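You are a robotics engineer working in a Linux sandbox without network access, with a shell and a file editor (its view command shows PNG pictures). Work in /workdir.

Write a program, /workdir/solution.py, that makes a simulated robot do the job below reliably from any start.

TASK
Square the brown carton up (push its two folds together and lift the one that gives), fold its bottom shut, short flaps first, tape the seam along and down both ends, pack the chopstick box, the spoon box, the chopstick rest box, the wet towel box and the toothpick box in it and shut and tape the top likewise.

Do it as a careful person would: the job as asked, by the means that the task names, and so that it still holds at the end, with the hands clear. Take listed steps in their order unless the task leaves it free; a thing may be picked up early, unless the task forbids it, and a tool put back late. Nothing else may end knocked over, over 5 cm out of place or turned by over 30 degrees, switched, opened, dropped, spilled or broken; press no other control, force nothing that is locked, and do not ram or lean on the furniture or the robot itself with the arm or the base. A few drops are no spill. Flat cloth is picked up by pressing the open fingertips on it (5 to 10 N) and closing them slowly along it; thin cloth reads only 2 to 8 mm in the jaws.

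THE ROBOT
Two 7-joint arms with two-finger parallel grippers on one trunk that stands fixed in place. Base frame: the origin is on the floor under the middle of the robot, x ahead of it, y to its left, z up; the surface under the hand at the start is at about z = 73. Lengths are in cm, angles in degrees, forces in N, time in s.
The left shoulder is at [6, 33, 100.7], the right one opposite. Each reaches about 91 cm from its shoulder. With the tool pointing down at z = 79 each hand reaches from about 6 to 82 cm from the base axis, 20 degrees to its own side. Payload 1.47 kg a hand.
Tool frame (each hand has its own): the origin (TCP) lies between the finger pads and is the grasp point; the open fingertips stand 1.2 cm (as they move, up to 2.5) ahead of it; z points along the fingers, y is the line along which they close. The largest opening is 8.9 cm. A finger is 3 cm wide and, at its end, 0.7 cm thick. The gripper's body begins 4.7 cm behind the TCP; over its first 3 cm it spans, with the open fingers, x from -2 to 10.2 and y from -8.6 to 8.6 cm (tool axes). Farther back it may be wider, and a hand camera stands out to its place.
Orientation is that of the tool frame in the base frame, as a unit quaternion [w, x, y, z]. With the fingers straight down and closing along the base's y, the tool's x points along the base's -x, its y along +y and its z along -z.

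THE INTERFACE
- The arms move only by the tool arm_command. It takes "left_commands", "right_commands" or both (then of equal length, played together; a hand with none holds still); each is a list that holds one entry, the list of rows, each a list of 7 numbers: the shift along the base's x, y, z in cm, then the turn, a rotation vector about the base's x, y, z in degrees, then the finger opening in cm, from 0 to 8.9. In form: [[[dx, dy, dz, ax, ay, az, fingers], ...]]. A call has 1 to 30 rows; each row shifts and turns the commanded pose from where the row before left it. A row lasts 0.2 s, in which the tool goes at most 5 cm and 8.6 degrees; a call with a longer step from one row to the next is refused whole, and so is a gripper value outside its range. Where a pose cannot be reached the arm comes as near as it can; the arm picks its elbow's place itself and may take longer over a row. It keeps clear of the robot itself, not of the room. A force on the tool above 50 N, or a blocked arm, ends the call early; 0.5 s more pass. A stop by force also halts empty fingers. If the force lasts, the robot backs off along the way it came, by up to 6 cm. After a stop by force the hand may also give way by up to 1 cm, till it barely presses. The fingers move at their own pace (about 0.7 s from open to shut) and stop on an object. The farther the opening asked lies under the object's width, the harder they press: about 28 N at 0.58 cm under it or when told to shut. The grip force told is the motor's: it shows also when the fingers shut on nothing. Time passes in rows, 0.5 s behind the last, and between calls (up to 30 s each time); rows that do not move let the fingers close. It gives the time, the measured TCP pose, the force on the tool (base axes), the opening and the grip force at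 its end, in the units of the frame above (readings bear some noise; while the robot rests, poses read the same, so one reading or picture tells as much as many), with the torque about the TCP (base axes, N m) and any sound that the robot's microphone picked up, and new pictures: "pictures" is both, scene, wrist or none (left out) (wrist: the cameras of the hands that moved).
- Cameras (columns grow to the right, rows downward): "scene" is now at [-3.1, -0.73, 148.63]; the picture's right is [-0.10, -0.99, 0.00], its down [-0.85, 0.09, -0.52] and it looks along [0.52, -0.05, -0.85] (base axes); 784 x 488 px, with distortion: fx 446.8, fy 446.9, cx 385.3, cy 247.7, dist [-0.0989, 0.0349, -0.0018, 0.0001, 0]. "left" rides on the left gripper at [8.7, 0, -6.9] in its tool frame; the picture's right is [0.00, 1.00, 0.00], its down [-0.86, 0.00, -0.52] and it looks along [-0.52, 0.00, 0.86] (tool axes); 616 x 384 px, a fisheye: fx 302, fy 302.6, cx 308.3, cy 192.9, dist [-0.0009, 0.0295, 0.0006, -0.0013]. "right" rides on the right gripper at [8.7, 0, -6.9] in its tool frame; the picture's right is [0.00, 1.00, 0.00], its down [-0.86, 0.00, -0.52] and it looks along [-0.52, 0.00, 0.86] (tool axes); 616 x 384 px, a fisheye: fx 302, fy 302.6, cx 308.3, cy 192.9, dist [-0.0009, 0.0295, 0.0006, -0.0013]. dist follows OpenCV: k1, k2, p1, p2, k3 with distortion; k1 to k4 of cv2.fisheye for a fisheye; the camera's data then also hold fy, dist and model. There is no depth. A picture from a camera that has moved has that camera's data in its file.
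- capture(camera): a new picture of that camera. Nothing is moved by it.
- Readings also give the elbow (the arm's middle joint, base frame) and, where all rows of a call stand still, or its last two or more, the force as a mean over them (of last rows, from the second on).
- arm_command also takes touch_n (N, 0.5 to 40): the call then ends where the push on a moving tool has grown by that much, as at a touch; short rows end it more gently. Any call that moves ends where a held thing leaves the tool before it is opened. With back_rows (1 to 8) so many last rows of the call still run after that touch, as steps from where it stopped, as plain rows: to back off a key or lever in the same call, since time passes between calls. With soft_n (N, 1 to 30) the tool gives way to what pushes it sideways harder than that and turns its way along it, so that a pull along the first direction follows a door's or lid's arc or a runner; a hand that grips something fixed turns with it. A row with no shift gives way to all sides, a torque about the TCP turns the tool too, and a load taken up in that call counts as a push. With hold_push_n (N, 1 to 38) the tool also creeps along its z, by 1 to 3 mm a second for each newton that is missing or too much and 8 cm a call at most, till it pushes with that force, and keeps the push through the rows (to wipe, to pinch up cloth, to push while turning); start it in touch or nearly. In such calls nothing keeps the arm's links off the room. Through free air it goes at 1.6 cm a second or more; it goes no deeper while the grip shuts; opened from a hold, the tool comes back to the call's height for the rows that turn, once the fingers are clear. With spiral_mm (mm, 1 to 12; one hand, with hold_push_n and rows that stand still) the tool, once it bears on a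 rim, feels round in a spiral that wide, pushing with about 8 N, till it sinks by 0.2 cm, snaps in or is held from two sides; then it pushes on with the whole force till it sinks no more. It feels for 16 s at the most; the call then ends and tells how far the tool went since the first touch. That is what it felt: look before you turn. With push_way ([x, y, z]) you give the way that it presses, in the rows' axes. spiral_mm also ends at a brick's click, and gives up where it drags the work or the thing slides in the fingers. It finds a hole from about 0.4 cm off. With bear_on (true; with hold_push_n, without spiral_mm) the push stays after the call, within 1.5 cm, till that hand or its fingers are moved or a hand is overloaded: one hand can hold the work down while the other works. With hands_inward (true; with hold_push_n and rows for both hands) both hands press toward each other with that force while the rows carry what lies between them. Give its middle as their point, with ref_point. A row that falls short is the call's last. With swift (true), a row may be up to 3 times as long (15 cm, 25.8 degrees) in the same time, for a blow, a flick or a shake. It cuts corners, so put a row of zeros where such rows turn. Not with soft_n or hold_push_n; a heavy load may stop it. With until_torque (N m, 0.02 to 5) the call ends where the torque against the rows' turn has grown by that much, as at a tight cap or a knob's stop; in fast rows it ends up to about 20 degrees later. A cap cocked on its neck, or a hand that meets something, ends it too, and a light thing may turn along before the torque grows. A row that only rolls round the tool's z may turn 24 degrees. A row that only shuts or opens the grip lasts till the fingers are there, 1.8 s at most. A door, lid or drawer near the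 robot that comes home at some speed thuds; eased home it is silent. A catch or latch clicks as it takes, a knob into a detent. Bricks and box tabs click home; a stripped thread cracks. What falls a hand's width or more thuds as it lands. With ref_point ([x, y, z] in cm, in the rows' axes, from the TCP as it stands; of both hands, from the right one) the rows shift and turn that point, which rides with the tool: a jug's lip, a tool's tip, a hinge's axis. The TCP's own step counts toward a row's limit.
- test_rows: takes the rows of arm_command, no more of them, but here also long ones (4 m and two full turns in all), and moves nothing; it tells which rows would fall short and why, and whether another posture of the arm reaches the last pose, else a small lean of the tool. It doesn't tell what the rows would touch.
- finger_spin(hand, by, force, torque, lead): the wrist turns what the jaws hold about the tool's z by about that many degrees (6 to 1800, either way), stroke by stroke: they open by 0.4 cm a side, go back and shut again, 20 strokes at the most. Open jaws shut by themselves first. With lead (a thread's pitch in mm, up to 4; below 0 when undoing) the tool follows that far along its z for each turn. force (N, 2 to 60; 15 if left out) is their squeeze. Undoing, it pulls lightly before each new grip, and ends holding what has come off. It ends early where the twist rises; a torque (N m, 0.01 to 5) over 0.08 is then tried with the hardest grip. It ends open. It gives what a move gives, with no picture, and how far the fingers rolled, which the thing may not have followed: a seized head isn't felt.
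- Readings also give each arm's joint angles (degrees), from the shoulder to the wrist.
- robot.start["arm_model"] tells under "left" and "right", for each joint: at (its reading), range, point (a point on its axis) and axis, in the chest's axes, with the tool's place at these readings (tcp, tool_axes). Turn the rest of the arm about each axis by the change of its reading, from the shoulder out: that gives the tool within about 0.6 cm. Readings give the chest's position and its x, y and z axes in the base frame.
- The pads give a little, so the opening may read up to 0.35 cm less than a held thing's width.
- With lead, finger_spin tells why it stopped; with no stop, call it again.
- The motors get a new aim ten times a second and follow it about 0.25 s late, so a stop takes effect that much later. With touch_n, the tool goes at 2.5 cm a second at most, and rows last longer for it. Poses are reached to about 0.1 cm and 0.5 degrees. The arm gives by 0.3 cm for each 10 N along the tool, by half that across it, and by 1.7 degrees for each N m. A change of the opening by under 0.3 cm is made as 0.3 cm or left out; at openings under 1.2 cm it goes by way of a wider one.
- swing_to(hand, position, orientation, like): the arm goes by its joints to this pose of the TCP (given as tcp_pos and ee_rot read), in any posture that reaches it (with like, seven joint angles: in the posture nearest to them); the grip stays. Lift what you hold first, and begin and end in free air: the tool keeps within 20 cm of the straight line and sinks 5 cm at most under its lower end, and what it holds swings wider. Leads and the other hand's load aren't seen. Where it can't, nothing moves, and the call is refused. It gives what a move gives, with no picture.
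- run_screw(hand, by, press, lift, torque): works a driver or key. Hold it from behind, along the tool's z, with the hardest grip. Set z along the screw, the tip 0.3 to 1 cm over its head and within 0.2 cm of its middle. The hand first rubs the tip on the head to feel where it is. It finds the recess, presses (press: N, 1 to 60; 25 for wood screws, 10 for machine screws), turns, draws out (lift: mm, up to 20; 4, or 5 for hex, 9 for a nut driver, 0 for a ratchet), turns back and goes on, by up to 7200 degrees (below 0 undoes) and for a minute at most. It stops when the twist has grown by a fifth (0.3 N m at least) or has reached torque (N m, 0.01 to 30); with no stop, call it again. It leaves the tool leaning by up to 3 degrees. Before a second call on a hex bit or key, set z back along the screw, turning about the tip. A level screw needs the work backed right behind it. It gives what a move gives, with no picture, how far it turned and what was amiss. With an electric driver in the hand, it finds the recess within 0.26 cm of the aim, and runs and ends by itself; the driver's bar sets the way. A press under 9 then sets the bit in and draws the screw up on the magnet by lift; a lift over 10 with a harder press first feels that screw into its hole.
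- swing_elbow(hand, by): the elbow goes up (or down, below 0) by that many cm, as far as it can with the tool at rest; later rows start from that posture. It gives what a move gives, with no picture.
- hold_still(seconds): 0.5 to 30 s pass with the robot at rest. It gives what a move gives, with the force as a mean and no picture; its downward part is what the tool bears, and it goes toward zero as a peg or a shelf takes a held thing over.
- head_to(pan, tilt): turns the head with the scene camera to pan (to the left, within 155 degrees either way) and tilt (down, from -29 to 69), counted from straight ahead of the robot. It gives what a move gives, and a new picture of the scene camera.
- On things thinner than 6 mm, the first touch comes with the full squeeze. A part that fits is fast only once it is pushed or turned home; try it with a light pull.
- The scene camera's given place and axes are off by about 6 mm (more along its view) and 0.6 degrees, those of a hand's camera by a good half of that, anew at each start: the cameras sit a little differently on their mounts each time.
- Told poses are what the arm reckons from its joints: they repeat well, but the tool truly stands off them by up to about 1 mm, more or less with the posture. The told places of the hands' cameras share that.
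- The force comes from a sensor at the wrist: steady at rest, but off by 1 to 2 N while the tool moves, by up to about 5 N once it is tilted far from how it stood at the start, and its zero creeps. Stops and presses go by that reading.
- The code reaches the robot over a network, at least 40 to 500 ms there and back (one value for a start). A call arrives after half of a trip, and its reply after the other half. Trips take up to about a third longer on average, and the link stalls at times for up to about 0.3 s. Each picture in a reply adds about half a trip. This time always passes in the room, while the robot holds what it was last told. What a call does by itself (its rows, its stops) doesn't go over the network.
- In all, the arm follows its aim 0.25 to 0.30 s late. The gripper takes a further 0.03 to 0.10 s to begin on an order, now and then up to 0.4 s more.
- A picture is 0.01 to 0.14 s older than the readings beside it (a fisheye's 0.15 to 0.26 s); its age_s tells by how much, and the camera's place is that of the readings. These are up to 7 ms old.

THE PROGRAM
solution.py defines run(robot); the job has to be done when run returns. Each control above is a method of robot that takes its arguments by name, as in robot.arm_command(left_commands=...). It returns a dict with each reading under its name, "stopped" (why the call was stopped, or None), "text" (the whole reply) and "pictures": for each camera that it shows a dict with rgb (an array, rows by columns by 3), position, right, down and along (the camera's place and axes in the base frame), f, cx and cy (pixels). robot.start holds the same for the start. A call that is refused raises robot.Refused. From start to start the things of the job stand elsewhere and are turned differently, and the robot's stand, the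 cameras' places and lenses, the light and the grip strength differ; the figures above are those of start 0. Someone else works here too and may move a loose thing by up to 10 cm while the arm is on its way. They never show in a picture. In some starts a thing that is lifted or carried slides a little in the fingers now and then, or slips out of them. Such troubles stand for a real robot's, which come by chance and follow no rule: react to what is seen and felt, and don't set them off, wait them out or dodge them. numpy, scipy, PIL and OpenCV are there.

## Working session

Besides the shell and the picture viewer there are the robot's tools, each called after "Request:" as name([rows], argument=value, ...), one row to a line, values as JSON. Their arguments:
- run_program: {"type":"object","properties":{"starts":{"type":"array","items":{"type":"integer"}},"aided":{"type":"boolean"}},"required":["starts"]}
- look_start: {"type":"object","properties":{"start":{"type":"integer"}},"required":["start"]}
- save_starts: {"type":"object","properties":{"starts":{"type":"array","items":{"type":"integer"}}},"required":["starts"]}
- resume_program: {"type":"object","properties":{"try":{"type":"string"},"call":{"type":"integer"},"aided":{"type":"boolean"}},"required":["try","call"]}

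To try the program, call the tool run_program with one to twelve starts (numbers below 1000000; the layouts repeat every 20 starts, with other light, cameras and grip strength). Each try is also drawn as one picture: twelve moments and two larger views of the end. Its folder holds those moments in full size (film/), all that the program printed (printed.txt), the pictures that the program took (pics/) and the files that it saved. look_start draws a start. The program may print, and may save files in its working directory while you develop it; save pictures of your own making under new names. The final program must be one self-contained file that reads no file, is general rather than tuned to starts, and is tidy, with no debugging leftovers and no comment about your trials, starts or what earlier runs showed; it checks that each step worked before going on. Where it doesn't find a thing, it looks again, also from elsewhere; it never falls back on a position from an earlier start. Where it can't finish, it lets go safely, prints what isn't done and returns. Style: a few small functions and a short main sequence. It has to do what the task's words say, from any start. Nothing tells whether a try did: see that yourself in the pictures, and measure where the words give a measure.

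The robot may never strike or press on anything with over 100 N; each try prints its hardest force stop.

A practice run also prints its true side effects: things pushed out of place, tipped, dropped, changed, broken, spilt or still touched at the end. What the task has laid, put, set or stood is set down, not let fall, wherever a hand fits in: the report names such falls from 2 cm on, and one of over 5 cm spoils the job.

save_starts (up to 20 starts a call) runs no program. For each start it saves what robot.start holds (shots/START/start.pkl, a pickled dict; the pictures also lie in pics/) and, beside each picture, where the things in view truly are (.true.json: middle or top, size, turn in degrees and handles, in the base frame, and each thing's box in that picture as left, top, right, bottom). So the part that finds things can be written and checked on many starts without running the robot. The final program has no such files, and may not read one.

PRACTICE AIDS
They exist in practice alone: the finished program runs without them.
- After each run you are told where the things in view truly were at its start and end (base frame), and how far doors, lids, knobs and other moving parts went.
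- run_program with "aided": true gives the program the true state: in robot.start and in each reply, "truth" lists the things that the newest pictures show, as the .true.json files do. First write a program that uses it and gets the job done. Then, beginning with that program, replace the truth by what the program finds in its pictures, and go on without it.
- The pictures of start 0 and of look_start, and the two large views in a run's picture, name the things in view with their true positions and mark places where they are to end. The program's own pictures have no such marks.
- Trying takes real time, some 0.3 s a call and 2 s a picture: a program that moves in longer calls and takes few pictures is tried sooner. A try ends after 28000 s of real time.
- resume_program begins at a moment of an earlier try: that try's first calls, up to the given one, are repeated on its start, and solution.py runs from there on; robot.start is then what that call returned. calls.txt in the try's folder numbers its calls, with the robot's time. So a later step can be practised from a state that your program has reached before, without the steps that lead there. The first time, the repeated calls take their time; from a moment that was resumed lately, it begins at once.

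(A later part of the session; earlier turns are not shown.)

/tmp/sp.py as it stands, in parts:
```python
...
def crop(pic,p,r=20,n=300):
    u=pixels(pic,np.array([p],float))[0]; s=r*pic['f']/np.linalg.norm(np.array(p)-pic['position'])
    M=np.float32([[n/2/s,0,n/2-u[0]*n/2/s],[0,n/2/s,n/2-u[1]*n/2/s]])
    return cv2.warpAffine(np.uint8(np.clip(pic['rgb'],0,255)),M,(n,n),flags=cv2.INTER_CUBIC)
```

Request:
run_program(starts=[100,101,102,103,104,105,106,107,108,109,110,118])

```text
start 100: the program ran to its end; ended at 1147 s after 537 calls; force stops 0; side effects: none; picture: runs/048_start100/film.png
truly, at the start (base frame, cm): brown carton middle [43.6, 10.6, 74.0], turned -90.0 degrees; chopstick box middle [47.3, -44.5, 75.3], turned 166.0 degrees; brown carton inside top [39.1, 10.6, 82.6], turned -90.0 degrees; spoon box middle [32.3, 33.6, 75.6], turned -88.0 degrees; chopstick rest box middle [40.3, 33.1, 75.3], turned -93.0 degrees; wet towel box middle [48.4, 36.8, 75.6], turned 74.0 degrees; toothpick box middle [59.9, 30.8, 75.4], turned -14.0 degrees; brown carton back wall middle [43.5, -6.4, 75.0], turned to 178.0 degrees (shut 90.0, open 0.0); brown carton back bottom flap middle [34.2, -6.4, 75.0], turned to 0.0 degrees (shut 90.0, open 0.0); teal prep board middle [44.1, 1.1, 73.4], turned -90.0 degrees; brown carton back top flap middle [52.9, -6.4, 75.0], turned to 0.0 degrees (shut 90.0, open 0.0); brown carton front bottom flap middle [34.2, 10.6, 74.0], turned to 0.0 degrees (shut 90.0, open 0.0); brown carton left bottom flap middle [34.6, 14.1, 74.7], turned to 0.0 degrees (shut 90.0, open 0.0); brown carton left wall middle [43.6, 14.1, 74.7], turned to 2.0 degrees (shut 90.0, open 0.0); brown carton front top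 flap middle [52.9, 10.6, 74.0], turned to 0.0 degrees (shut 90.0, open 0.0); red tape gun middle [43.9, -28.4, 76.7], turned 0.0 degrees
truly, at the end (base frame, cm): brown carton middle [60.4, -0.1, 79.0], turned -91.0 degrees; brown carton right top flap middle [51.5, -7.8, 83.7], turned to 90.0 degrees (shut 90.0, open 0.0); brown carton left top flap middle [51.9, 7.9, 83.7], turned to 90.0 degrees (shut 90.0, open 0.0); brown carton back top flap middle [47.3, 0.1, 84.1], turned to 90.3 degrees (shut 90.0, open 0.0); brown carton right wall middle [51.4, -12.2, 79.0], turned to 89.8 degrees (shut 90.0, open 0.0)
truly, parts that move: brown carton back wall turns from 90 (shut) to 0 (open) degrees: 178 at the start, 45 to 178 on the way, 90.2 at the end; brown carton back bottom flap turns from 90 (shut) to 0 (open) degrees: 0 at the start, 0 to 90.3 on the way, 90 at the end; brown carton back top flap turns from 90 (shut) to 0 (open) degrees: 0 at the start, -1.4 to 90.3 on the way, 90.3 at the end; brown carton front bottom flap turns from 90 (shut) to 0 (open) degrees: 0 at the start, -1.4 to 90.3 on the way, 90 at the end; brown carton left bottom flap turns from 90 (shut) to 0 (open) degrees: 0 at the start, 0 to 96.8 on the way, 89.7 at the end; brown carton left wall turns from 90 (shut) to 0 (open) degrees: 2 at the start, 2 to 135 on the way, 89.8 at the end; brown carton front top flap turns from 90 (shut) to 0 (open) degrees: 0 at the start, -3 to 90.3 on the way, 90.2 at the end; brown carton right wall turns from 90 (shut) to 0 (open) degrees: 2 at the start, 2 to 93.7 on the way, 89.8 at the end
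pack: the spoon box is not in the jaws
The carton is packed and taped.

start 101: the program ran to its end; ended at 1336 s after 548 calls; force stops 0; side effects: none; picture: runs/048_start101/film.png
truly, at the start (base frame, cm): brown carton middle [65.5, 10.5, 74.0], turned -90.0 degrees; chopstick box middle [70.1, -44.4, 75.3], turned 146.0 degrees; brown carton inside top [61.0, 10.6, 82.6], turned -90.0 degrees; spoon box middle [54.4, 33.6, 75.6], turned -88.0 degrees; chopstick rest box middle [62.4, 33.0, 75.3], turned -93.0 degrees; wet towel box middle [70.4, 33.5, 75.6], turned -89.0 degrees; toothpick box middle [78.6, 37.1, 75.4], turned -168.0 degrees; brown carton back bottom flap middle [56.0, -6.4, 75.0], turned to 0.0 degrees (shut 90.0, open 0.0); brown carton right bottom flap middle [56.3, -9.9, 74.3], turned to -0.0 degrees (shut 90.0, open 0.0); brown carton back wall middle [65.3, -6.5, 75.0], turned to 178.0 degrees (shut 90.0, open 0.0); brown carton front bottom flap middle [56.1, 10.6, 74.0], turned to 0.0 degrees (shut 90.0, open 0.0); brown carton left bottom flap middle [56.5, 14.1, 74.7], turned to 0.0 degrees (shut 90.0, open 0.0); teal prep board middle [65.9, 1.0, 73.4], turned -90.0 degrees
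truly, at the end (base frame, cm): brown carton middle [67.3, -0.2, 79.0], turned -91.0 degrees
truly, parts that move: brown carton back bottom flap turns from 90 (shut) to 0 (open) degrees: 0 at the start, -2.9 to 90.3 on the way, 90 at the end; brown carton right bottom flap turns from 90 (shut) to 0 (open) degrees: -0 at the start, -0 to 97.8 on the way, 89.7 at the end; brown carton back wall turns from 90 (shut) to 0 (open) degrees: 178 at the start, 45 to 178 on the way, 90.2 at the end; brown carton front bottom flap turns from 90 (shut) to 0 (open) degrees: 0 at the start, -3.2 to 90.3 on the way, 90 at the end; brown carton left bottom flap turns from 90 (shut) to 0 (open) degrees: 0 at the start, 0 to 96.5 on the way, 89.7 at the end; brown carton back top flap turns from 90 (shut) to 0 (open) degrees: 0 at the start, -1.4 to 90.3 on the way, 90.3 at the end; brown carton front top flap turns from 90 (shut) to 0 (open) degrees: 0 at the start, -1.7 to 90.3 on the way, 90.2 at the end; brown carton right top flap turns from 90 (shut) to 0 (open) degrees: -0 at the start, -0 to 96.5 on the way, 90 at the end
The carton is packed and taped.

start 102: the program ran to its end; ended at 1041 s after 510 calls; force stops 0; side effects: none; picture: runs/048_start102/film.png
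truly, at the start (base frame, cm): brown carton middle [43.9, 4.3, 74.0], turned -89.0 degrees; chopstick box middle [45.4, -47.2, 75.3], turned 1.0 degrees; brown carton inside top [39.4, 4.2, 82.6], turned -89.0 degrees; spoon box middle [33.0, 26.3, 75.6], turned -92.0 degrees; chopstick rest box middle [40.5, 27.8, 75.3], turned -86.0 degrees; wet towel box middle [48.1, 27.4, 75.6], turned -88.0 degrees; toothpick box middle [59.4, 29.4, 75.4], turned 145.0 degrees; brown carton back bottom flap middle [34.8, -12.9, 75.0], turned to 0.0 degrees (shut 90.0, open 0.0); brown carton back wall middle [44.2, -12.7, 75.0], turned to 178.0 degrees (shut 90.0, open 0.0); teal prep board middle [44.6, -5.2, 73.4], turned -89.0 degrees; brown carton front bottom flap middle [34.5, 4.1, 74.0], turned to 0.0 degrees (shut 90.0, open 0.0); brown carton back top flap middle [53.6, -12.5, 75.0], turned to 0.0 degrees (shut 90.0, open 0.0); brown carton left bottom flap middle [34.8, 7.6, 74.7], turned to 0.0 degrees (shut 90.0, open 0.0); brown carton left wall middle [43.8, 7.8, 74.7], turned to 2.0 degrees (shut 90.0, open 0.0); brown carton front top flap middle [53.3, 4.5, 74.0], turned to 0.0 degrees (shut 90.0, open 0.0); brown carton left top flap middle [52.8, 8.0, 74.7], turned to 0.0 degrees (shut 90.0, open 0.0)
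truly, at the end (base frame, cm): brown carton middle [61.3, -2.9, 79.0], turned -93.0 degrees; brown carton right top flap middle [52.2, -10.3, 83.7], turned to 90.0 degrees (shut 90.0, open 0.0); brown carton back top flap middle [48.3, -2.2, 84.1], turned to 90.3 degrees (shut 90.0, open 0.0); brown carton left top flap middle [53.1, 5.4, 83.7], turned to 90.0 degrees (shut 90.0, open 0.0); brown carton right wall middle [52.0, -14.6, 79.0], turned to 89.8 degrees (shut 90.0, open 0.0)
truly, parts that move: brown carton back bottom flap turns from 90 (shut) to 0 (open) degrees: 0 at the start, 0 to 90.3 on the way, 90 at the end; brown carton back wall turns from 90 (shut) to 0 (open) degrees: 178 at the start, 45 to 178 on the way, 90.2 at the end; brown carton front bottom flap turns from 90 (shut) to 0 (open) degrees: 0 at the start, -1.5 to 90.3 on the way, 90 at the end; brown carton back top flap turns from 90 (shut) to 0 (open) degrees: 0 at the start, -1.5 to 90.3 on the way, 90.3 at the end; brown carton left bottom flap turns from 90 (shut) to 0 (open) degrees: 0 at the start, 0 to 97.6 on the way, 89.7 at the end; brown carton left wall turns from 90 (shut) to 0 (open) degrees: 2 at the start, 2 to 135 on the way, 89.8 at the end; brown carton front top flap turns from 90 (shut) to 0 (open) degrees: 0 at the start, -3 to 90.3 on the way, 90.2 at the end; brown carton left top flap turns from 90 (shut) to 0 (open) degrees: 0 at the start, 0 to 96.7 on the way, 90 at the end
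The carton is packed and taped.

start 103: the program ran to its end; ended at 1056 s after 511 calls; force stops 0; side effects: none; picture: runs/048_start103/film.png
truly, at the start (base frame, cm): brown carton middle [48.9, 5.4, 74.0], turned -89.0 degrees; chopstick box middle [50.2, -46.1, 75.3], turned 1.0 degrees; brown carton inside top [44.5, 5.4, 82.6], turned -89.0 degrees; spoon box middle [37.3, 28.3, 75.6], turned -87.0 degrees; chopstick rest box middle [45.3, 27.9, 75.3], turned -92.0 degrees; wet towel box middle [54.6, 37.0, 75.6], turned 97.0 degrees; toothpick box middle [64.3, 28.9, 75.4], turned 99.0 degrees; brown carton back wall middle [49.2, -11.6, 75.0], turned to 178.0 degrees (shut 90.0, open 0.0); brown carton back bottom flap middle [39.8, -11.7, 75.0], turned to 0.0 degrees (shut 90.0, open 0.0); teal prep board middle [49.6, -4.1, 73.4], turned -89.0 degrees; brown carton back top flap middle [58.6, -11.4, 75.0], turned to 0.0 degrees (shut 90.0, open 0.0); brown carton front bottom flap middle [39.6, 5.3, 74.0], turned to 0.0 degrees (shut 90.0, open 0.0); brown carton left wall middle [48.9, 8.9, 74.7], turned to 2.0 degrees (shut 90.0, open 0.0); brown carton left bottom flap middle [39.9, 8.8, 74.7], turned to 0.0 degrees (shut 90.0, open 0.0); brown carton front top flap middle [58.3, 5.6, 74.0], turned to 0.0 degrees (shut 90.0, open 0.0); red tape gun middle [49.9, -33.5, 76.7], turned 1.0 degrees
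truly, at the end (base frame, cm): brown carton middle [62.4, -0.1, 79.0], turned -91.0 degrees; brown carton right top flap middle [53.6, -7.9, 83.7], turned to 90.0 degrees (shut 90.0, open 0.0); brown carton left top flap middle [53.8, 7.9, 83.7], turned to 90.0 degrees (shut 90.0, open 0.0); brown carton back top flap middle [49.3, 0.1, 84.1], turned to 90.3 degrees (shut 90.0, open 0.0)
truly, parts that move: brown carton back wall turns from 90 (shut) to 0 (open) degrees: 178 at the start, 45 to 178 on the way, 90.1 at the end; brown carton back bottom flap turns from 90 (shut) to 0 (open) degrees: 0 at the start, 0 to 90.3 on the way, 90 at the end; brown carton back top flap turns from 90 (shut) to 0 (open) degrees: 0 at the start, -1.5 to 90.3 on the way, 90.3 at the end; brown carton front bottom flap turns from 90 (shut) to 0 (open) degrees: 0 at the start, -1.3 to 90.3 on the way, 90 at the end; brown carton left wall turns from 90 (shut) to 0 (open) degrees: 2 at the start, 2 to 135 on the way, 89.9 at the end; brown carton left bottom flap turns from 90 (shut) to 0 (open) degrees: 0 at the start, 0 to 96.6 on the way, 89.7 at the end; brown carton front top flap turns from 90 (shut) to 0 (open) degrees: 0 at the start, -2.9 to 90.3 on the way, 90.2 at the end; brown carton right wall turns from 90 (shut) to 0 (open) degrees: 2 at the start, 2 to 93.6 on the way, 89.9 at the end
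The carton is packed and taped.

start 104: the program ran to its end; ended at 1012 s after 499 calls; force stops 0; side effects: none; picture: runs/048_start104/film.png
truly, at the start (base frame, cm): brown carton middle [43.2, 5.5, 74.0], turned -90.0 degrees; chopstick box middle [45.6, -46.4, 75.3], turned 6.0 degrees; brown carton inside top [38.8, 5.5, 82.6], turned -90.0 degrees; spoon box middle [31.1, 26.9, 75.6], turned 97.0 degrees; chopstick rest box middle [45.0, 27.1, 75.3], turned 90.0 degrees; wet towel box middle [48.6, 38.3, 75.6], turned 9.0 degrees; toothpick box middle [62.2, 33.0, 75.3], turned 132.0 degrees; brown carton back top flap middle [52.6, -11.6, 75.0], turned to 0.0 degrees (shut 90.0, open 0.0); brown carton back wall middle [43.2, -11.5, 75.0], turned to 178.0 degrees (shut 90.0, open 0.0); teal prep board middle [43.7, -4.0, 73.4], turned -90.0 degrees; brown carton front top flap middle [52.6, 5.4, 74.0], turned to 0.0 degrees (shut 90.0, open 0.0); brown carton left top flap middle [52.2, 8.9, 74.7], turned to 0.0 degrees (shut 90.0, open 0.0); brown carton back bottom flap middle [33.8, -11.5, 75.0], turned to 0.0 degrees (shut 90.0, open 0.0); brown carton left wall middle [43.2, 9.0, 74.7], turned to 2.0 degrees (shut 90.0, open 0.0); brown carton front bottom flap middle [33.8, 5.5, 74.0], turned to 0.0 degrees (shut 90.0, open 0.0); brown carton left bottom flap middle [34.2, 9.0, 74.7], turned to 0.0 degrees (shut 90.0, open 0.0)
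truly, at the end (base frame, cm): brown carton middle [59.8, 0.0, 79.0], turned -90.0 degrees; brown carton left top flap middle [51.1, 7.8, 83.7], turned to 90.0 degrees (shut 90.0, open 0.0); brown carton right top flap middle [51.1, -7.9, 83.7], turned to 90.0 degrees (shut 90.0, open 0.0); brown carton back top flap middle [46.7, -0.1, 84.1], turned to 90.3 degrees (shut 90.0, open 0.0); brown carton left wall middle [51.1, 12.1, 79.0], turned to 89.8 degrees (shut 90.0, open 0.0); brown carton right wall middle [51.1, -12.2, 79.0], turned to 89.8 degrees (shut 90.0, open 0.0)
truly, parts that move: brown carton back top flap turns from 90 (shut) to 0 (open) degrees: 0 at the start, -1.5 to 90.3 on the way, 90.3 at the end; brown carton back wall turns from 90 (shut) to 0 (open) degrees: 178 at the start, 45 to 178 on the way, 90.2 at the end; brown carton front top flap turns from 90 (shut) to 0 (open) degrees: 0 at the start, -1.7 to 90.3 on the way, 90.2 at the end; brown carton left top flap turns from 90 (shut) to 0 (open) degrees: 0 at the start, 0 to 97.9 on the way, 90 at the end; brown carton back bottom flap turns from 90 (shut) to 0 (open) degrees: 0 at the start, 0 to 90.3 on the way, 90 at the end; brown carton left wall turns from 90 (shut) to 0 (open) degrees: 2 at the start, 2 to 135 on the way, 89.8 at the end; brown carton front bottom flap turns from 90 (shut) to 0 (open) degrees: 0 at the start, -1.6 to 90.3 on the way, 90 at the end; brown carton left bottom flap turns from 90 (shut) to 0 (open) degrees: 0 at the start, 0 to 98.4 on the way, 89.7 at the end
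The carton is packed and taped.

start 105: the program ran to its end; ended at 1149 s after 522 calls; force stops 0; side effects: none; picture: runs/048_start105/film.png
truly, at the start (base frame, cm): brown carton middle [44.4, 13.0, 74.0], turned -89.0 degrees; chopstick box middle [49.6, -40.1, 75.3], turned 171.0 degrees; brown carton inside top [39.9, 12.9, 82.6], turned -89.0 degrees; spoon box middle [32.6, 35.7, 75.6], turned -87.0 degrees; chopstick rest box middle [41.5, 42.2, 75.3], turned -94.0 degrees; wet towel box middle [48.6, 36.0, 75.6], turned -88.0 degrees; toothpick box middle [57.7, 40.7, 75.4], turned 3.0 degrees; brown carton back wall middle [44.8, -4.0, 75.0], turned to 178.0 degrees (shut 90.0, open 0.0); brown carton back top flap middle [54.1, -3.8, 75.0], turned to 0.0 degrees (shut 90.0, open 0.0); brown carton back bottom flap middle [35.4, -4.2, 75.0], turned to 0.0 degrees (shut 90.0, open 0.0); teal prep board middle [45.1, 3.5, 73.4], turned -89.0 degrees; brown carton front top flap middle [53.8, 13.2, 74.0], turned to 0.0 degrees (shut 90.0, open 0.0); brown carton left wall middle [44.3, 16.5, 74.7], turned to 2.0 degrees (shut 90.0, open 0.0); brown carton front bottom flap middle [35.0, 12.8, 74.0], turned to 0.0 degrees (shut 90.0, open 0.0); brown carton left top flap middle [53.3, 16.7, 74.7], turned to 0.0 degrees (shut 90.0, open 0.0); brown carton left bottom flap middle [35.3, 16.3, 74.7], turned to 0.0 degrees (shut 90.0, open 0.0)
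truly, at the end (base frame, cm): brown carton middle [62.5, -0.1, 79.0], turned -90.0 degrees; brown carton right top flap middle [53.8, -8.0, 83.7], turned to 90.0 degrees (shut 90.0, open 0.0); brown carton left top flap middle [53.8, 7.7, 83.7], turned to 90.0 degrees (shut 90.0, open 0.0); brown carton back top flap middle [49.4, -0.1, 84.1], turned to 90.3 degrees (shut 90.0, open 0.0)
truly, parts that move: brown carton back wall turns from 90 (shut) to 0 (open) degrees: 178 at the start, 45 to 178 on the way, 90.2 at the end; brown carton back top flap turns from 90 (shut) to 0 (open) degrees: 0 at the start, -1.5 to 90.3 on the way, 90.3 at the end; brown carton back bottom flap turns from 90 (shut) to 0 (open) degrees: 0 at the start, 0 to 90.3 on the way, 90 at the end; brown carton front top flap turns from 90 (shut) to 0 (open) degrees: 0 at the start, -2.7 to 90.3 on the way, 90.2 at the end; brown carton left wall turns from 90 (shut) to 0 (open) degrees: 2 at the start, 2 to 135 on the way, 89.8 at the end; brown carton front bottom flap turns from 90 (shut) to 0 (open) degrees: 0 at the start, -1.5 to 90.3 on the way, 90 at the end; brown carton left top flap turns from 90 (shut) to 0 (open) degrees: 0 at the start, 0 to 97.1 on the way, 90 at the end; brown carton left bottom flap turns from 90 (shut) to 0 (open) degrees: 0 at the start, 0 to 98.5 on the way, 89.7 at the end
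The carton is packed and taped.

start 106: the program ran to its end; ended at 1103 s after 515 calls; force stops 0; side effects: none; picture: runs/048_start106/film.png
truly, at the start (base frame, cm): brown carton middle [49.4, 21.0, 74.0], turned -90.0 degrees; chopstick box middle [58.1, -32.2, 75.3], turned 169.0 degrees; brown carton inside top [44.9, 21.0, 82.6], turned -90.0 degrees; spoon box middle [35.0, 48.2, 75.6], turned 82.0 degrees; chopstick rest box middle [46.6, 51.3, 75.3], turned -176.0 degrees; wet towel box middle [66.4, 50.3, 75.6], turned 169.0 degrees; toothpick box middle [64.2, 39.1, 75.4], turned -149.0 degrees; brown carton back wall middle [49.3, 4.0, 75.0], turned to 178.0 degrees (shut 90.0, open 0.0); brown carton back bottom flap middle [39.9, 4.1, 75.0], turned to 0.0 degrees (shut 90.0, open 0.0); teal prep board middle [49.8, 11.5, 73.4], turned -90.0 degrees; brown carton back top flap middle [58.7, 4.0, 75.0], turned to 0.0 degrees (shut 90.0, open 0.0); brown carton front bottom flap middle [40.0, 21.1, 74.0], turned to 0.0 degrees (shut 90.0, open 0.0); red tape gun middle [49.5, -18.0, 76.7], turned 0.0 degrees; brown carton left wall middle [49.4, 24.5, 74.7], turned to 2.0 degrees (shut 90.0, open 0.0); brown carton left bottom flap middle [40.4, 24.6, 74.7], turned to 0.0 degrees (shut 90.0, open 0.0); brown carton front top flap middle [58.8, 20.9, 74.0], turned to 0.0 degrees (shut 90.0, open 0.0)
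truly, at the end (base frame, cm): brown carton middle [62.6, 7.0, 79.0], turned -84.0 degrees; brown carton left top flap middle [53.1, 13.9, 83.7], turned to 90.0 degrees (shut 90.0, open 0.0); brown carton back top flap middle [49.6, 5.6, 84.1], turned to 90.3 degrees (shut 90.0, open 0.0); brown carton left wall middle [52.6, 18.2, 79.0], turned to 89.8 degrees (shut 90.0, open 0.0)
truly, parts that move: brown carton back wall turns from 90 (shut) to 0 (open) degrees: 178 at the start, 45 to 178 on the way, 90.2 at the end; brown carton back bottom flap turns from 90 (shut) to 0 (open) degrees: 0 at the start, 0 to 90.3 on the way, 90 at the end; brown carton back top flap turns from 90 (shut) to 0 (open) degrees: 0 at the start, -1.5 to 90.3 on the way, 90.3 at the end; brown carton front bottom flap turns from 90 (shut) to 0 (open) degrees: 0 at the start, -1.4 to 90.3 on the way, 90 at the end; brown carton left wall turns from 90 (shut) to 0 (open) degrees: 2 at the start, 2 to 135 on the way, 89.8 at the end; brown carton left bottom flap turns from 90 (shut) to 0 (open) degrees: 0 at the start, 0 to 96.6 on the way, 89.7 at the end; brown carton front top flap turns from 90 (shut) to 0 (open) degrees: 0 at the start, -2.9 to 90.3 on the way, 90.2 at the end; brown carton right wall turns from 90 (shut) to 0 (open) degrees: 2 at the start, 2 to 93.6 on the way, 89.8 at the end
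The carton is packed and taped.

start 107: the program ran to its end; ended at 1398 s after 670 calls; force stops 0; side effects: none; picture: runs/048_start107/film.png
truly, at the start (base frame, cm): brown carton middle [44.7, 4.0, 74.0], turned -89.0 degrees; chopstick box middle [41.0, -51.3, 75.3], turned -162.0 degrees; brown carton inside top [40.3, 4.0, 82.6], turned -89.0 degrees; spoon box middle [30.0, 33.5, 75.6], turned 100.0 degrees; chopstick rest box middle [41.2, 26.5, 75.3], turned -92.0 degrees; wet towel box middle [52.2, 27.4, 75.6], turned -111.0 degrees; toothpick box middle [63.3, 28.4, 75.3], turned 174.0 degrees; brown carton back wall middle [44.9, -13.0, 75.0], turned to 178.0 degrees (shut 90.0, open 0.0); teal prep board middle [45.3, -5.5, 73.4], turned -89.0 degrees; brown carton back top flap middle [54.3, -12.9, 75.0], turned to 0.0 degrees (shut 90.0, open 0.0); brown carton back bottom flap middle [35.5, -13.1, 75.0], turned to 0.0 degrees (shut 90.0, open 0.0); brown carton left wall middle [44.7, 7.5, 74.7], turned to 2.0 degrees (shut 90.0, open 0.0); brown carton front top flap middle [54.1, 4.1, 74.0], turned to 0.0 degrees (shut 90.0, open 0.0); brown carton front bottom flap middle [35.4, 3.9, 74.0], turned to 0.0 degrees (shut 90.0, open 0.0); brown carton left top flap middle [53.7, 7.6, 74.7], turned to 0.0 degrees (shut 90.0, open 0.0); brown carton left bottom flap middle [35.7, 7.4, 74.7], turned to 0.0 degrees (shut 90.0, open 0.0)
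truly, at the end (base frame, cm): brown carton middle [61.3, -0.7, 79.0], turned -91.0 degrees; chopstick box middle [56.0, -0.4, 76.6], turned -95.0 degrees; brown carton inside top [52.6, -0.6, 74.6], turned -91.0 degrees; spoon box middle [46.8, 3.3, 76.3], turned 89.0 degrees; chopstick rest box middle [50.6, -4.3, 76.7], turned -118.0 degrees; wet towel box middle [52.1, -5.8, 80.8], turned -118.0 degrees; toothpick box middle [63.1, 30.3, 75.3], turned 180.0 degrees; brown carton left top flap middle [52.8, 11.5, 88.0], turned to 1.3 degrees (shut 90.0, open 0.0); brown carton right top flap middle [52.5, -12.8, 88.0], turned to -0.2 degrees (shut 90.0, open 0.0); brown carton back top flap middle [44.0, -0.5, 88.4], turned to 0.5 degrees (shut 90.0, open 0.0)
truly, parts that move: brown carton back wall turns from 90 (shut) to 0 (open) degrees: 178 at the start, 45 to 178 on the way, 90.2 at the end; brown carton back top flap turns from 90 (shut) to 0 (open) degrees: 0 at the start, -0.1 to 5 on the way, 0.5 at the end; brown carton back bottom flap turns from 90 (shut) to 0 (open) degrees: 0 at the start, 0 to 90.3 on the way, 90 at the end; brown carton left wall turns from 90 (shut) to 0 (open) degrees: 2 at the start, 2 to 135 on the way, 89.8 at the end; brown carton front top flap turns from 90 (shut) to 0 (open) degrees: 0 at the start, -0.7 to 4.1 on the way, -0.7 at the end; brown carton front bottom flap turns from 90 (shut) to 0 (open) degrees: 0 at the start, -1.5 to 90.3 on the way, 90 at the end; brown carton left top flap turns from 90 (shut) to 0 (open) degrees: 0 at the start, 0 to 3.1 on the way, 1.3 at the end; brown carton left bottom flap turns from 90 (shut) to 0 (open) degrees: 0 at the start, 0 to 97.4 on the way, 89.7 at the end
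pack: the chopstick rest box does not go in
pack: the toothpick box does not go in
pack: the toothpick box does not go in
pack: the toothpick box does not go in
pack: the toothpick box does not go in
pack: the toothpick box does not go in
pack: the toothpick box does not go in
pack: the toothpick box does not go in
pack: the toothpick box does not go in
Stopped, as pack failed 8 times. Not done: packing the toothpick box, folding the top, taping the top and putting the gun back

start 108: the program ran to its end; ended at 1086 s after 494 calls; force stops 0; side effects: none; picture: runs/048_start108/film.png
truly, at the start (base frame, cm): brown carton middle [37.9, 12.5, 74.0], turned -90.0 degrees; chopstick box middle [38.5, -39.0, 75.3], turned 0.0 degrees; brown carton inside top [33.4, 12.5, 82.6], turned -90.0 degrees; spoon box middle [26.5, 35.5, 75.6], turned -88.0 degrees; chopstick rest box middle [34.5, 35.0, 75.3], turned -93.0 degrees; wet towel box middle [42.5, 35.5, 75.6], turned -89.0 degrees; toothpick box middle [53.8, 29.0, 75.4], turned 80.0 degrees; brown carton back top flap middle [47.3, -4.5, 75.0], turned to 0.0 degrees (shut 90.0, open 0.0); brown carton back wall middle [37.9, -4.5, 75.0], turned to 178.0 degrees (shut 90.0, open 0.0); teal prep board middle [38.4, 3.0, 73.4], turned -90.0 degrees; brown carton front top flap middle [47.3, 12.5, 74.0], turned to 0.0 degrees (shut 90.0, open 0.0); brown carton left top flap middle [46.9, 16.0, 74.7], turned to 0.0 degrees (shut 90.0, open 0.0); brown carton left wall middle [37.9, 16.0, 74.7], turned to 2.0 degrees (shut 90.0, open 0.0); brown carton back bottom flap middle [28.5, -4.5, 75.0], turned to 0.0 degrees (shut 90.0, open 0.0); carton leaflet middle [73.4, 6.6, 86.3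], turned -83.0 degrees; brown carton front bottom flap middle [28.5, 12.5, 74.0], turned to 0.0 degrees (shut 90.0, open 0.0)
truly, at the end (base frame, cm): brown carton middle [55.5, 0.0, 79.0], turned -91.0 degrees; brown carton right top flap middle [46.7, -7.8, 83.7], turned to 90.0 degrees (shut 90.0, open 0.0); brown carton left top flap middle [46.9, 7.9, 83.7], turned to 90.0 degrees (shut 90.0, open 0.0); brown carton back top flap middle [42.5, 0.1, 84.1], turned to 90.3 degrees (shut 90.0, open 0.0); brown carton right wall middle [46.7, -12.1, 79.0], turned to 89.9 degrees (shut 90.0, open 0.0); brown carton left wall middle [46.9, 12.2, 79.0], turned to 89.9 degrees (shut 90.0, open 0.0); red tape gun middle [39.3, -26.1, 76.7], turned 1.0 degrees; brown carton front top flap middle [51.2, 0.0, 84.1], turned to 90.2 degrees (shut 90.0, open 0.0)
truly, parts that move: brown carton back top flap turns from 90 (shut) to 0 (open) degrees: 0 at the start, -0.9 to 90.3 on the way, 90.3 at the end; brown carton back wall turns from 90 (shut) to 0 (open) degrees: 178 at the start, 45 to 178 on the way, 90.1 at the end; brown carton front top flap turns from 90 (shut) to 0 (open) degrees: 0 at the start, -2.8 to 90.3 on the way, 90.2 at the end; brown carton left top flap turns from 90 (shut) to 0 (open) degrees: 0 at the start, 0 to 98.4 on the way, 90 at the end; brown carton left wall turns from 90 (shut) to 0 (open) degrees: 2 at the start, 2 to 135 on the way, 89.9 at the end; brown carton back bottom flap turns from 90 (shut) to 0 (open) degrees: 0 at the start, -1.5 to 90.3 on the way, 90 at the end; brown carton front bottom flap turns from 90 (shut) to 0 (open) degrees: 0 at the start, -1.3 to 90.3 on the way, 90 at the end; brown carton right wall turns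 from 90 (shut) to 0 (open) degrees: 2 at the start, 2 to 93.7 on the way, 89.9 at the end
The carton is packed and taped.

start 109: the program ran to its end; ended at 1028 s after 505 calls; force stops 0; side effects: none; picture: runs/048_start109/film.png
truly, at the start (base frame, cm): brown carton middle [39.9, 9.4, 74.0], turned -91.0 degrees; chopstick box middle [40.9, -45.3, 75.3], turned -178.0 degrees; brown carton inside top [35.5, 9.5, 82.6], turned -91.0 degrees; spoon box middle [27.7, 40.7, 75.6], turned -82.0 degrees; chopstick rest box middle [31.3, 27.6, 75.3], turned -169.0 degrees; wet towel box middle [39.4, 40.8, 75.6], turned 87.0 degrees; toothpick box middle [57.6, 27.8, 75.4], turned -117.0 degrees; brown carton back top flap middle [48.9, -7.8, 75.0], turned to 0.0 degrees (shut 90.0, open 0.0); brown carton back wall middle [39.6, -7.6, 75.0], turned to 178.0 degrees (shut 90.0, open 0.0); teal prep board middle [40.2, -0.1, 73.4], turned -91.0 degrees; brown carton front top flap middle [49.3, 9.2, 74.0], turned to 0.0 degrees (shut 90.0, open 0.0); carton leaflet middle [74.5, -7.9, 86.3], turned -84.0 degrees; brown carton left top flap middle [49.0, 12.7, 74.7], turned to 0.0 degrees (shut 90.0, open 0.0); brown carton back bottom flap middle [30.2, -7.4, 75.0], turned to 0.0 degrees (shut 90.0, open 0.0); brown carton left wall middle [40.0, 12.9, 74.7], turned to 2.0 degrees (shut 90.0, open 0.0); red tape gun middle [39.4, -29.6, 76.7], turned -1.0 degrees
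truly, at the end (base frame, cm): brown carton middle [56.4, 0.0, 79.0], turned -90.0 degrees; brown carton right top flap middle [47.8, -7.9, 83.7], turned to 90.0 degrees (shut 90.0, open 0.0); brown carton left top flap middle [47.7, 7.8, 83.7], turned to 90.0 degrees (shut 90.0, open 0.0); brown carton back top flap middle [43.4, -0.1, 84.1], turned to 90.3 degrees (shut 90.0, open 0.0); brown carton right wall middle [47.8, -12.2, 79.0], turned to 89.9 degrees (shut 90.0, open 0.0); brown carton left wall middle [47.7, 12.2, 79.0], turned to 89.9 degrees (shut 90.0, open 0.0); red tape gun middle [40.4, -29.4, 76.7], turned 0.0 degrees
truly, parts that move: brown carton back top flap turns from 90 (shut) to 0 (open) degrees: 0 at the start, -1 to 90.3 on the way, 90.3 at the end; brown carton back wall turns from 90 (shut) to 0 (open) degrees: 178 at the start, 45 to 178 on the way, 90.1 at the end; brown carton front top flap turns from 90 (shut) to 0 (open) degrees: 0 at the start, -2.9 to 90.3 on the way, 90.2 at the end; brown carton left top flap turns from 90 (shut) to 0 (open) degrees: 0 at the start, 0 to 97.2 on the way, 90 at the end; brown carton back bottom flap turns from 90 (shut) to 0 (open) degrees: 0 at the start, 0 to 90.3 on the way, 90 at the end; brown carton left wall turns from 90 (shut) to 0 (open) degrees: 2 at the start, 2 to 135 on the way, 89.9 at the end; brown carton right wall turns from 90 (shut) to 0 (open) degrees: 2 at the start, 2 to 93.7 on the way, 89.9 at the end; brown carton right bottom flap turns from 90 (shut) to 0 (open) degrees: -0 at the start, -0 to 98.3 on the way, 89.7 at the end
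The carton is packed and taped.

start 110: the program ran to its end; ended at 1271 s after 529 calls; force stops 1, the hardest at 50 N; side effects: none; picture: runs/048_start110/film.png
truly, at the start (base frame, cm): brown carton middle [44.3, 5.6, 74.0], turned -91.0 degrees; chopstick box middle [40.9, -50.4, 75.2], turned -6.0 degrees; brown carton inside top [39.9, 5.6, 82.6], turned -91.0 degrees; spoon box middle [30.3, 33.4, 75.6], turned 89.0 degrees; chopstick rest box middle [39.3, 31.6, 75.3], turned -91.0 degrees; wet towel box middle [48.9, 32.6, 75.6], turned -92.0 degrees; toothpick box middle [59.2, 33.8, 75.4], turned -118.0 degrees; brown carton back wall middle [44.1, -11.4, 75.0], turned to 178.0 degrees (shut 90.0, open 0.0); brown carton back top flap middle [53.4, -11.6, 75.0], turned to 0.0 degrees (shut 90.0, open 0.0); brown carton back bottom flap middle [34.7, -11.3, 75.0], turned to 0.0 degrees (shut 90.0, open 0.0); teal prep board middle [44.7, -4.0, 73.4], turned -91.0 degrees; red tape gun middle [44.1, -33.4, 76.7], turned -1.0 degrees; brown carton front top flap middle [53.7, 5.4, 74.0], turned to 0.0 degrees (shut 90.0, open 0.0); brown carton left wall middle [44.4, 9.1, 74.7], turned to 2.0 degrees (shut 90.0, open 0.0); brown carton front bottom flap middle [34.9, 5.7, 74.0], turned to 0.0 degrees (shut 90.0, open 0.0); brown carton left top flap middle [53.4, 8.9, 74.7], turned to 0.0 degrees (shut 90.0, open 0.0)
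truly, at the end (base frame, cm): brown carton middle [61.2, -0.6, 79.0], turned -91.0 degrees; brown carton right top flap middle [52.4, -8.3, 83.7], turned to 90.0 degrees (shut 90.0, open 0.0); brown carton left top flap middle [52.6, 7.4, 83.7], turned to 90.0 degrees (shut 90.0, open 0.0); brown carton back top flap middle [48.1, -0.4, 84.1], turned to 90.3 degrees (shut 90.0, open 0.0)
truly, parts that move: brown carton back wall turns from 90 (shut) to 0 (open) degrees: 178 at the start, 45 to 178 on the way, 90.1 at the end; brown carton back top flap turns from 90 (shut) to 0 (open) degrees: 0 at the start, -1.5 to 90.3 on the way, 90.3 at the end; brown carton back bottom flap turns from 90 (shut) to 0 (open) degrees: 0 at the start, 0 to 90.3 on the way, 90 at the end; brown carton front top flap turns from 90 (shut) to 0 (open) degrees: 0 at the start, -3.1 to 90.3 on the way, 90.2 at the end; brown carton left wall turns from 90 (shut) to 0 (open) degrees: 2 at the start, 2 to 135 on the way, 89.9 at the end; brown carton front bottom flap turns from 90 (shut) to 0 (open) degrees: 0 at the start, -1.4 to 90.3 on the way, 90 at the end; brown carton left top flap turns from 90 (shut) to 0 (open) degrees: 0 at the start, 0 to 97.7 on the way, 90 at the end; brown carton right wall turns from 90 (shut) to 0 (open) degrees: 2 at the start, 2 to 93.8 on the way, 89.9 at the end
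square: stopped in row 8 (right hand): the force on the tool passed its limit at 50 N (the readings are from after the stop); the commanded pose is now the measured one
The carton is packed and taped.

start 118: the program ran to its end; ended at 1220 s after 546 calls; force stops 0; side effects: none; picture: runs/048_start118/film.png
truly, at the start (base frame, cm): brown carton middle [64.4, 13.6, 74.0], turned -90.0 degrees; chopstick box middle [70.1, -42.5, 75.2], turned 5.0 degrees; brown carton inside top [59.9, 13.7, 82.6], turned -90.0 degrees; spoon box middle [53.3, 36.7, 75.6], turned -88.0 degrees; chopstick rest box middle [61.3, 36.2, 75.3], turned -93.0 degrees; wet towel box middle [69.3, 36.6, 75.6], turned -89.0 degrees; toothpick box middle [77.3, 38.9, 75.4], turned 167.0 degrees; brown carton back bottom flap middle [54.9, -3.3, 75.0], turned to 0.0 degrees (shut 90.0, open 0.0); brown carton right bottom flap middle [55.2, -6.8, 74.3], turned to -0.0 degrees (shut 90.0, open 0.0); brown carton back wall middle [64.3, -3.3, 75.0], turned to 178.0 degrees (shut 90.0, open 0.0); brown carton front bottom flap middle [55.0, 13.7, 74.0], turned to 0.0 degrees (shut 90.0, open 0.0); teal prep board middle [64.8, 4.1, 73.4], turned -90.0 degrees; brown carton left bottom flap middle [55.4, 17.2, 74.7], turned to 0.0 degrees (shut 90.0, open 0.0); red tape gun middle [64.4, -25.3, 76.7], turned 0.0 degrees; brown carton back top flap middle [73.6, -3.4, 75.0], turned to 0.0 degrees (shut 90.0, open 0.0); brown carton left wall middle [64.4, 17.2, 74.7], turned to 2.0 degrees (shut 90.0, open 0.0)
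truly, at the end (base frame, cm): brown carton middle [68.2, -0.1, 79.0], turned -91.0 degrees
truly, parts that move: brown carton back bottom flap turns from 90 (shut) to 0 (open) degrees: 0 at the start, -3.1 to 90.3 on the way, 90 at the end; brown carton right bottom flap turns from 90 (shut) to 0 (open) degrees: -0 at the start, -0 to 98 on the way, 89.7 at the end; brown carton back wall turns from 90 (shut) to 0 (open) degrees: 178 at the start, 45 to 178 on the way, 90.1 at the end; brown carton front bottom flap turns from 90 (shut) to 0 (open) degrees: 0 at the start, -4.3 to 90.3 on the way, 90 at the end; brown carton left bottom flap turns from 90 (shut) to 0 (open) degrees: 0 at the start, 0 to 95.7 on the way, 89.7 at the end; brown carton back top flap turns from 90 (shut) to 0 (open) degrees: 0 at the start, -1.8 to 90.3 on the way, 90.3 at the end; brown carton left wall turns from 90 (shut) to 0 (open) degrees: 2 at the start, 2 to 135 on the way, 89.9 at the end; brown carton right wall turns from 90 (shut) to 0 (open) degrees: 2 at the start, 2 to 93.7 on the way, 89.9 at the end
The carton is packed and taped.
```

```bash
cd /workdir; ls runs/048_start107/pics | tr '\n' ' ' | cut -c1-2500; echo; cat dev/mont.py; grep -n capture runs/048_start107/calls.txt | awk '{printf "%s:%s ", $1,$2}' | sed -E 's/[0-9]+:([0-9]+):/\1@/g' | cut -c1-1800
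```

```text
000_left.json 000_left.png 000_right.json 000_right.png 000_scene.json 000_scene.png 002_scene.json 002_scene.png 003_scene.json 003_scene.png 008_right.json 008_right.png 013_right.json 013_right.png 017_scene.json 017_scene.png 022_right.json 022_right.png 028_scene.json 028_scene.png 062_scene.json 062_scene.png 063_scene.json 063_scene.png 067_right.json 067_right.png 074_scene.json 074_scene.png 085_scene.json 085_scene.png 089_right.json 089_right.png 096_scene.json 096_scene.png 128_scene.json 128_scene.png 129_scene.json 129_scene.png 133_right.json 133_right.png 144_scene.json 144_scene.png 148_right.json 148_right.png 154_right.json 154_right.png 156_scene.json 156_scene.png 162_right.json 162_right.png 169_right.json 169_right.png 214_scene.json 214_scene.png 215_scene.json 215_scene.png 219_right.json 219_right.png 225_left.json 225_left.png 227_right.json 227_right.png 229_scene.json 229_scene.png 233_right.json 233_right.png 238_scene.json 238_scene.png 249_scene.json 249_scene.png 253_right.json 253_right.png 258_scene.json 258_scene.png 267_scene.json 267_scene.png 271_right.json 271_right.png 273_scene.json 273_scene.png 277_right.json 277_right.png 279_scene.json 279_scene.png 293_scene.json 293_scene.png 297_right.json 297_right.png 299_scene.json 299_scene.png 303_left.json 303_left.png 308_left.json 308_left.png 310_scene.json 310_scene.png 324_scene.json 324_scene.png 328_right.json 328_right.png 330_scene.json 330_scene.png 334_left.json 334_left.png 337_left.json 337_left.png 339_scene.json 339_scene.png 342_left.json 342_left.png 345_left.json 345_left.png 347_scene.json 347_scene.png 364_scene.json 364_scene.png 368_right.json 368_right.png 370_scene.json 370_scene.png 374_left.json 374_left.png 379_left.json 379_left.png 381_scene.json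 381_scene.png 384_left.json 384_left.png 387_left.json 387_left.png 389_scene.json 389_scene.png 405_scene.json 405_scene.png 409_right.json 409_right.png 411_scene.json 411_scene.png 415_left.json 415_left.png 420_left.json 420_left.png 422_scene.json 422_scene.png 434_scene.json 434_scene.png 438_right.json 438_right.png 440_scene.json 440_scene.png 444_left.json 444_left.png 449_left.json 449_left.png 451_scene.json 451_scene.png 462_scene.json 462_scene.png 466_right.json 466_right.png 468_scene.json 468_scene.png 472_left.json 472_left.png 477_left.json 477_left.png 479_scene.json 479_scene.png 490_scene.json 490_scene.png 494_right.json 494_right.png 499_right.json 499_right.png 501_scene.jso

import sys
from PIL import Image, ImageDraw
def mont(out, files, cols=2, scale=1.0):
    ims=[Image.open(f).convert('RGB') for f in files]
    ims=[im.resize((int(im.width*scale),int(im.height*scale)),Image.LANCZOS) for im in ims]
    w=max(i.width for i in ims); h=max(i.height for i in ims)
    W=Image.new('RGB',(w*cols,h*((len(ims)+cols-1)//cols)))
    for j,im in enumerate(ims):
        ImageDraw.Draw(im).text((3,3),files[j].split('/')[-1],fill=(255,255,0))
        W.paste(im,((j%cols)*w,(j//cols)*h))
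    W.save(out)
if __name__=='__main__':
    mont(sys.argv[1], sys.argv[4:], int(sys.argv[2]), float(sys.argv[3]))
2@2.7 3@3.2 7@9.9 11@17.9 14@23.5 18@29.1 23@41.0 48@109.0 49@109.3 53@114.3 58@127.4 67@149.2 71@155.7 76@168.6 103@222.9 104@224.6 108@230.6 118@247.6 122@252.9 127@261.5 129@263.5 135@275.6 141@291.9 181@391.9 182@393.4 186@399.2 192@408.8 194@410.1 196@412.8 200@418.7 205@433.3 215@456.9 219@463.3 224@478.7 233@501.1 237@508.3 239@512.3 243@519.5 245@522.2 258@564.6 262@572.5 264@576.4 268@583.5 273@589.7 275@593.4 288@630.7 292@636.0 294@639.9 298@647.0 301@649.8 303@653.7 306@658.2 309@661.4 311@665.2 327@711.8 331@717.1 333@720.2 337@729.4 342@740.5 344@744.6 347@749.1 350@751.9 352@755.9 368@793.9 372@799.5 374@803.4 378@809.9 383@816.5 385@820.4 397@850.4 401@856.4 403@860.4 407@866.8 412@875.4 414@877.8 425@912.7 429@918.0 431@921.9 435@930.5 440@940.5 442@942.7 453@975.8 457@980.5 462@987.3 464@990.4 468@995.3 473@1003.0 478@1011.0 480@1014.0 491@1046.3 495@1050.5 500@1056.5 502@1059.7 506@1064.4 511@1073.9 516@1082.6 518@1085.5 529@1120.1 533@1125.4 538@1133.0 540@1136.2 544@1141.1 549@1148.5 551@1150.5 562@1183.9 566@1188.4 571@1194.8 573@1198.7 577@1206.7 582@1216.8 584@1219.0 595@1252.3 599@1257.5 604@1265.2 606@1269.1 610@1274.1 615@1281.0 620@1288.2 622@1290.5 633@1324.0 637@1328.2 642@1334.5 644@1337.7 648@1343.2 653@1352.8 658@1362.5 660@1364.8 
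```

View /workdir/runs/048_start107/film.png

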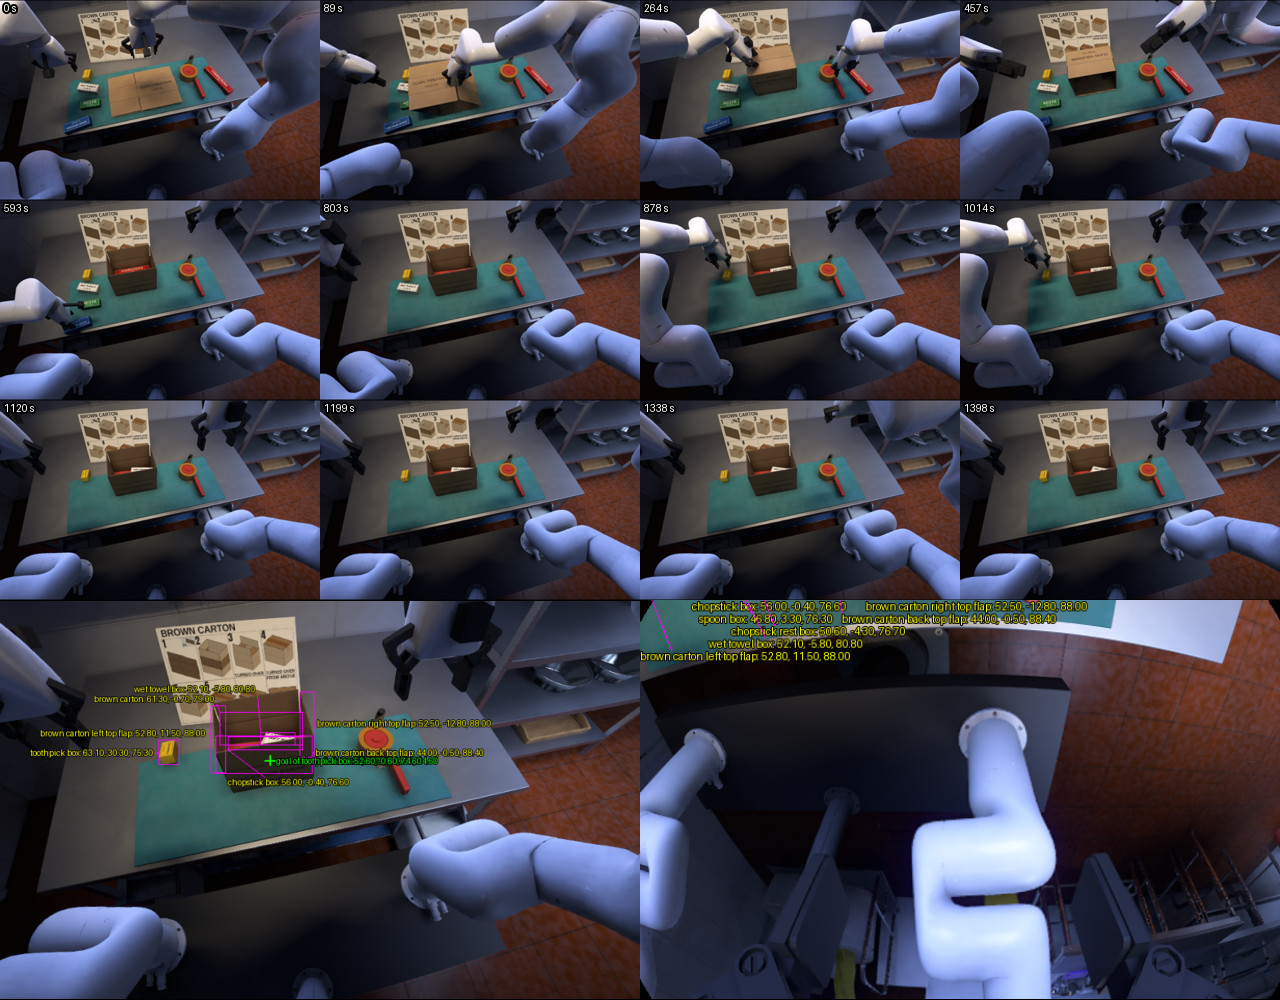

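```bash
cd /workdir; cat > /tmp/m.py <<'E'
import sys
from PIL import Image, ImageDraw, ImageEnhance
d=sys.argv[1]; fs=sys.argv[2:]
W=Image.new('RGB',(3*480,((len(fs)+2)//3)*380))
for j,f in enumerate(fs):
    im=Image.open(f'{d}/pics/{f}.png').convert('RGB').crop((148,62,468,315)).resize((480,380),Image.LANCZOS).point(lambda v:255*(v/255)**.7)
    ImageDraw.Draw(im).text((3,3),f,fill=(255,255,0)); W.paste(im,((j%3)*480,(j//3)*380))
W.save('/workdir/v/a.png')
E
python3 /tmp/m.py runs/048_start107 297_right 328_right 368_right 409_right 438_right 466_right
```

```text
(no output)
```

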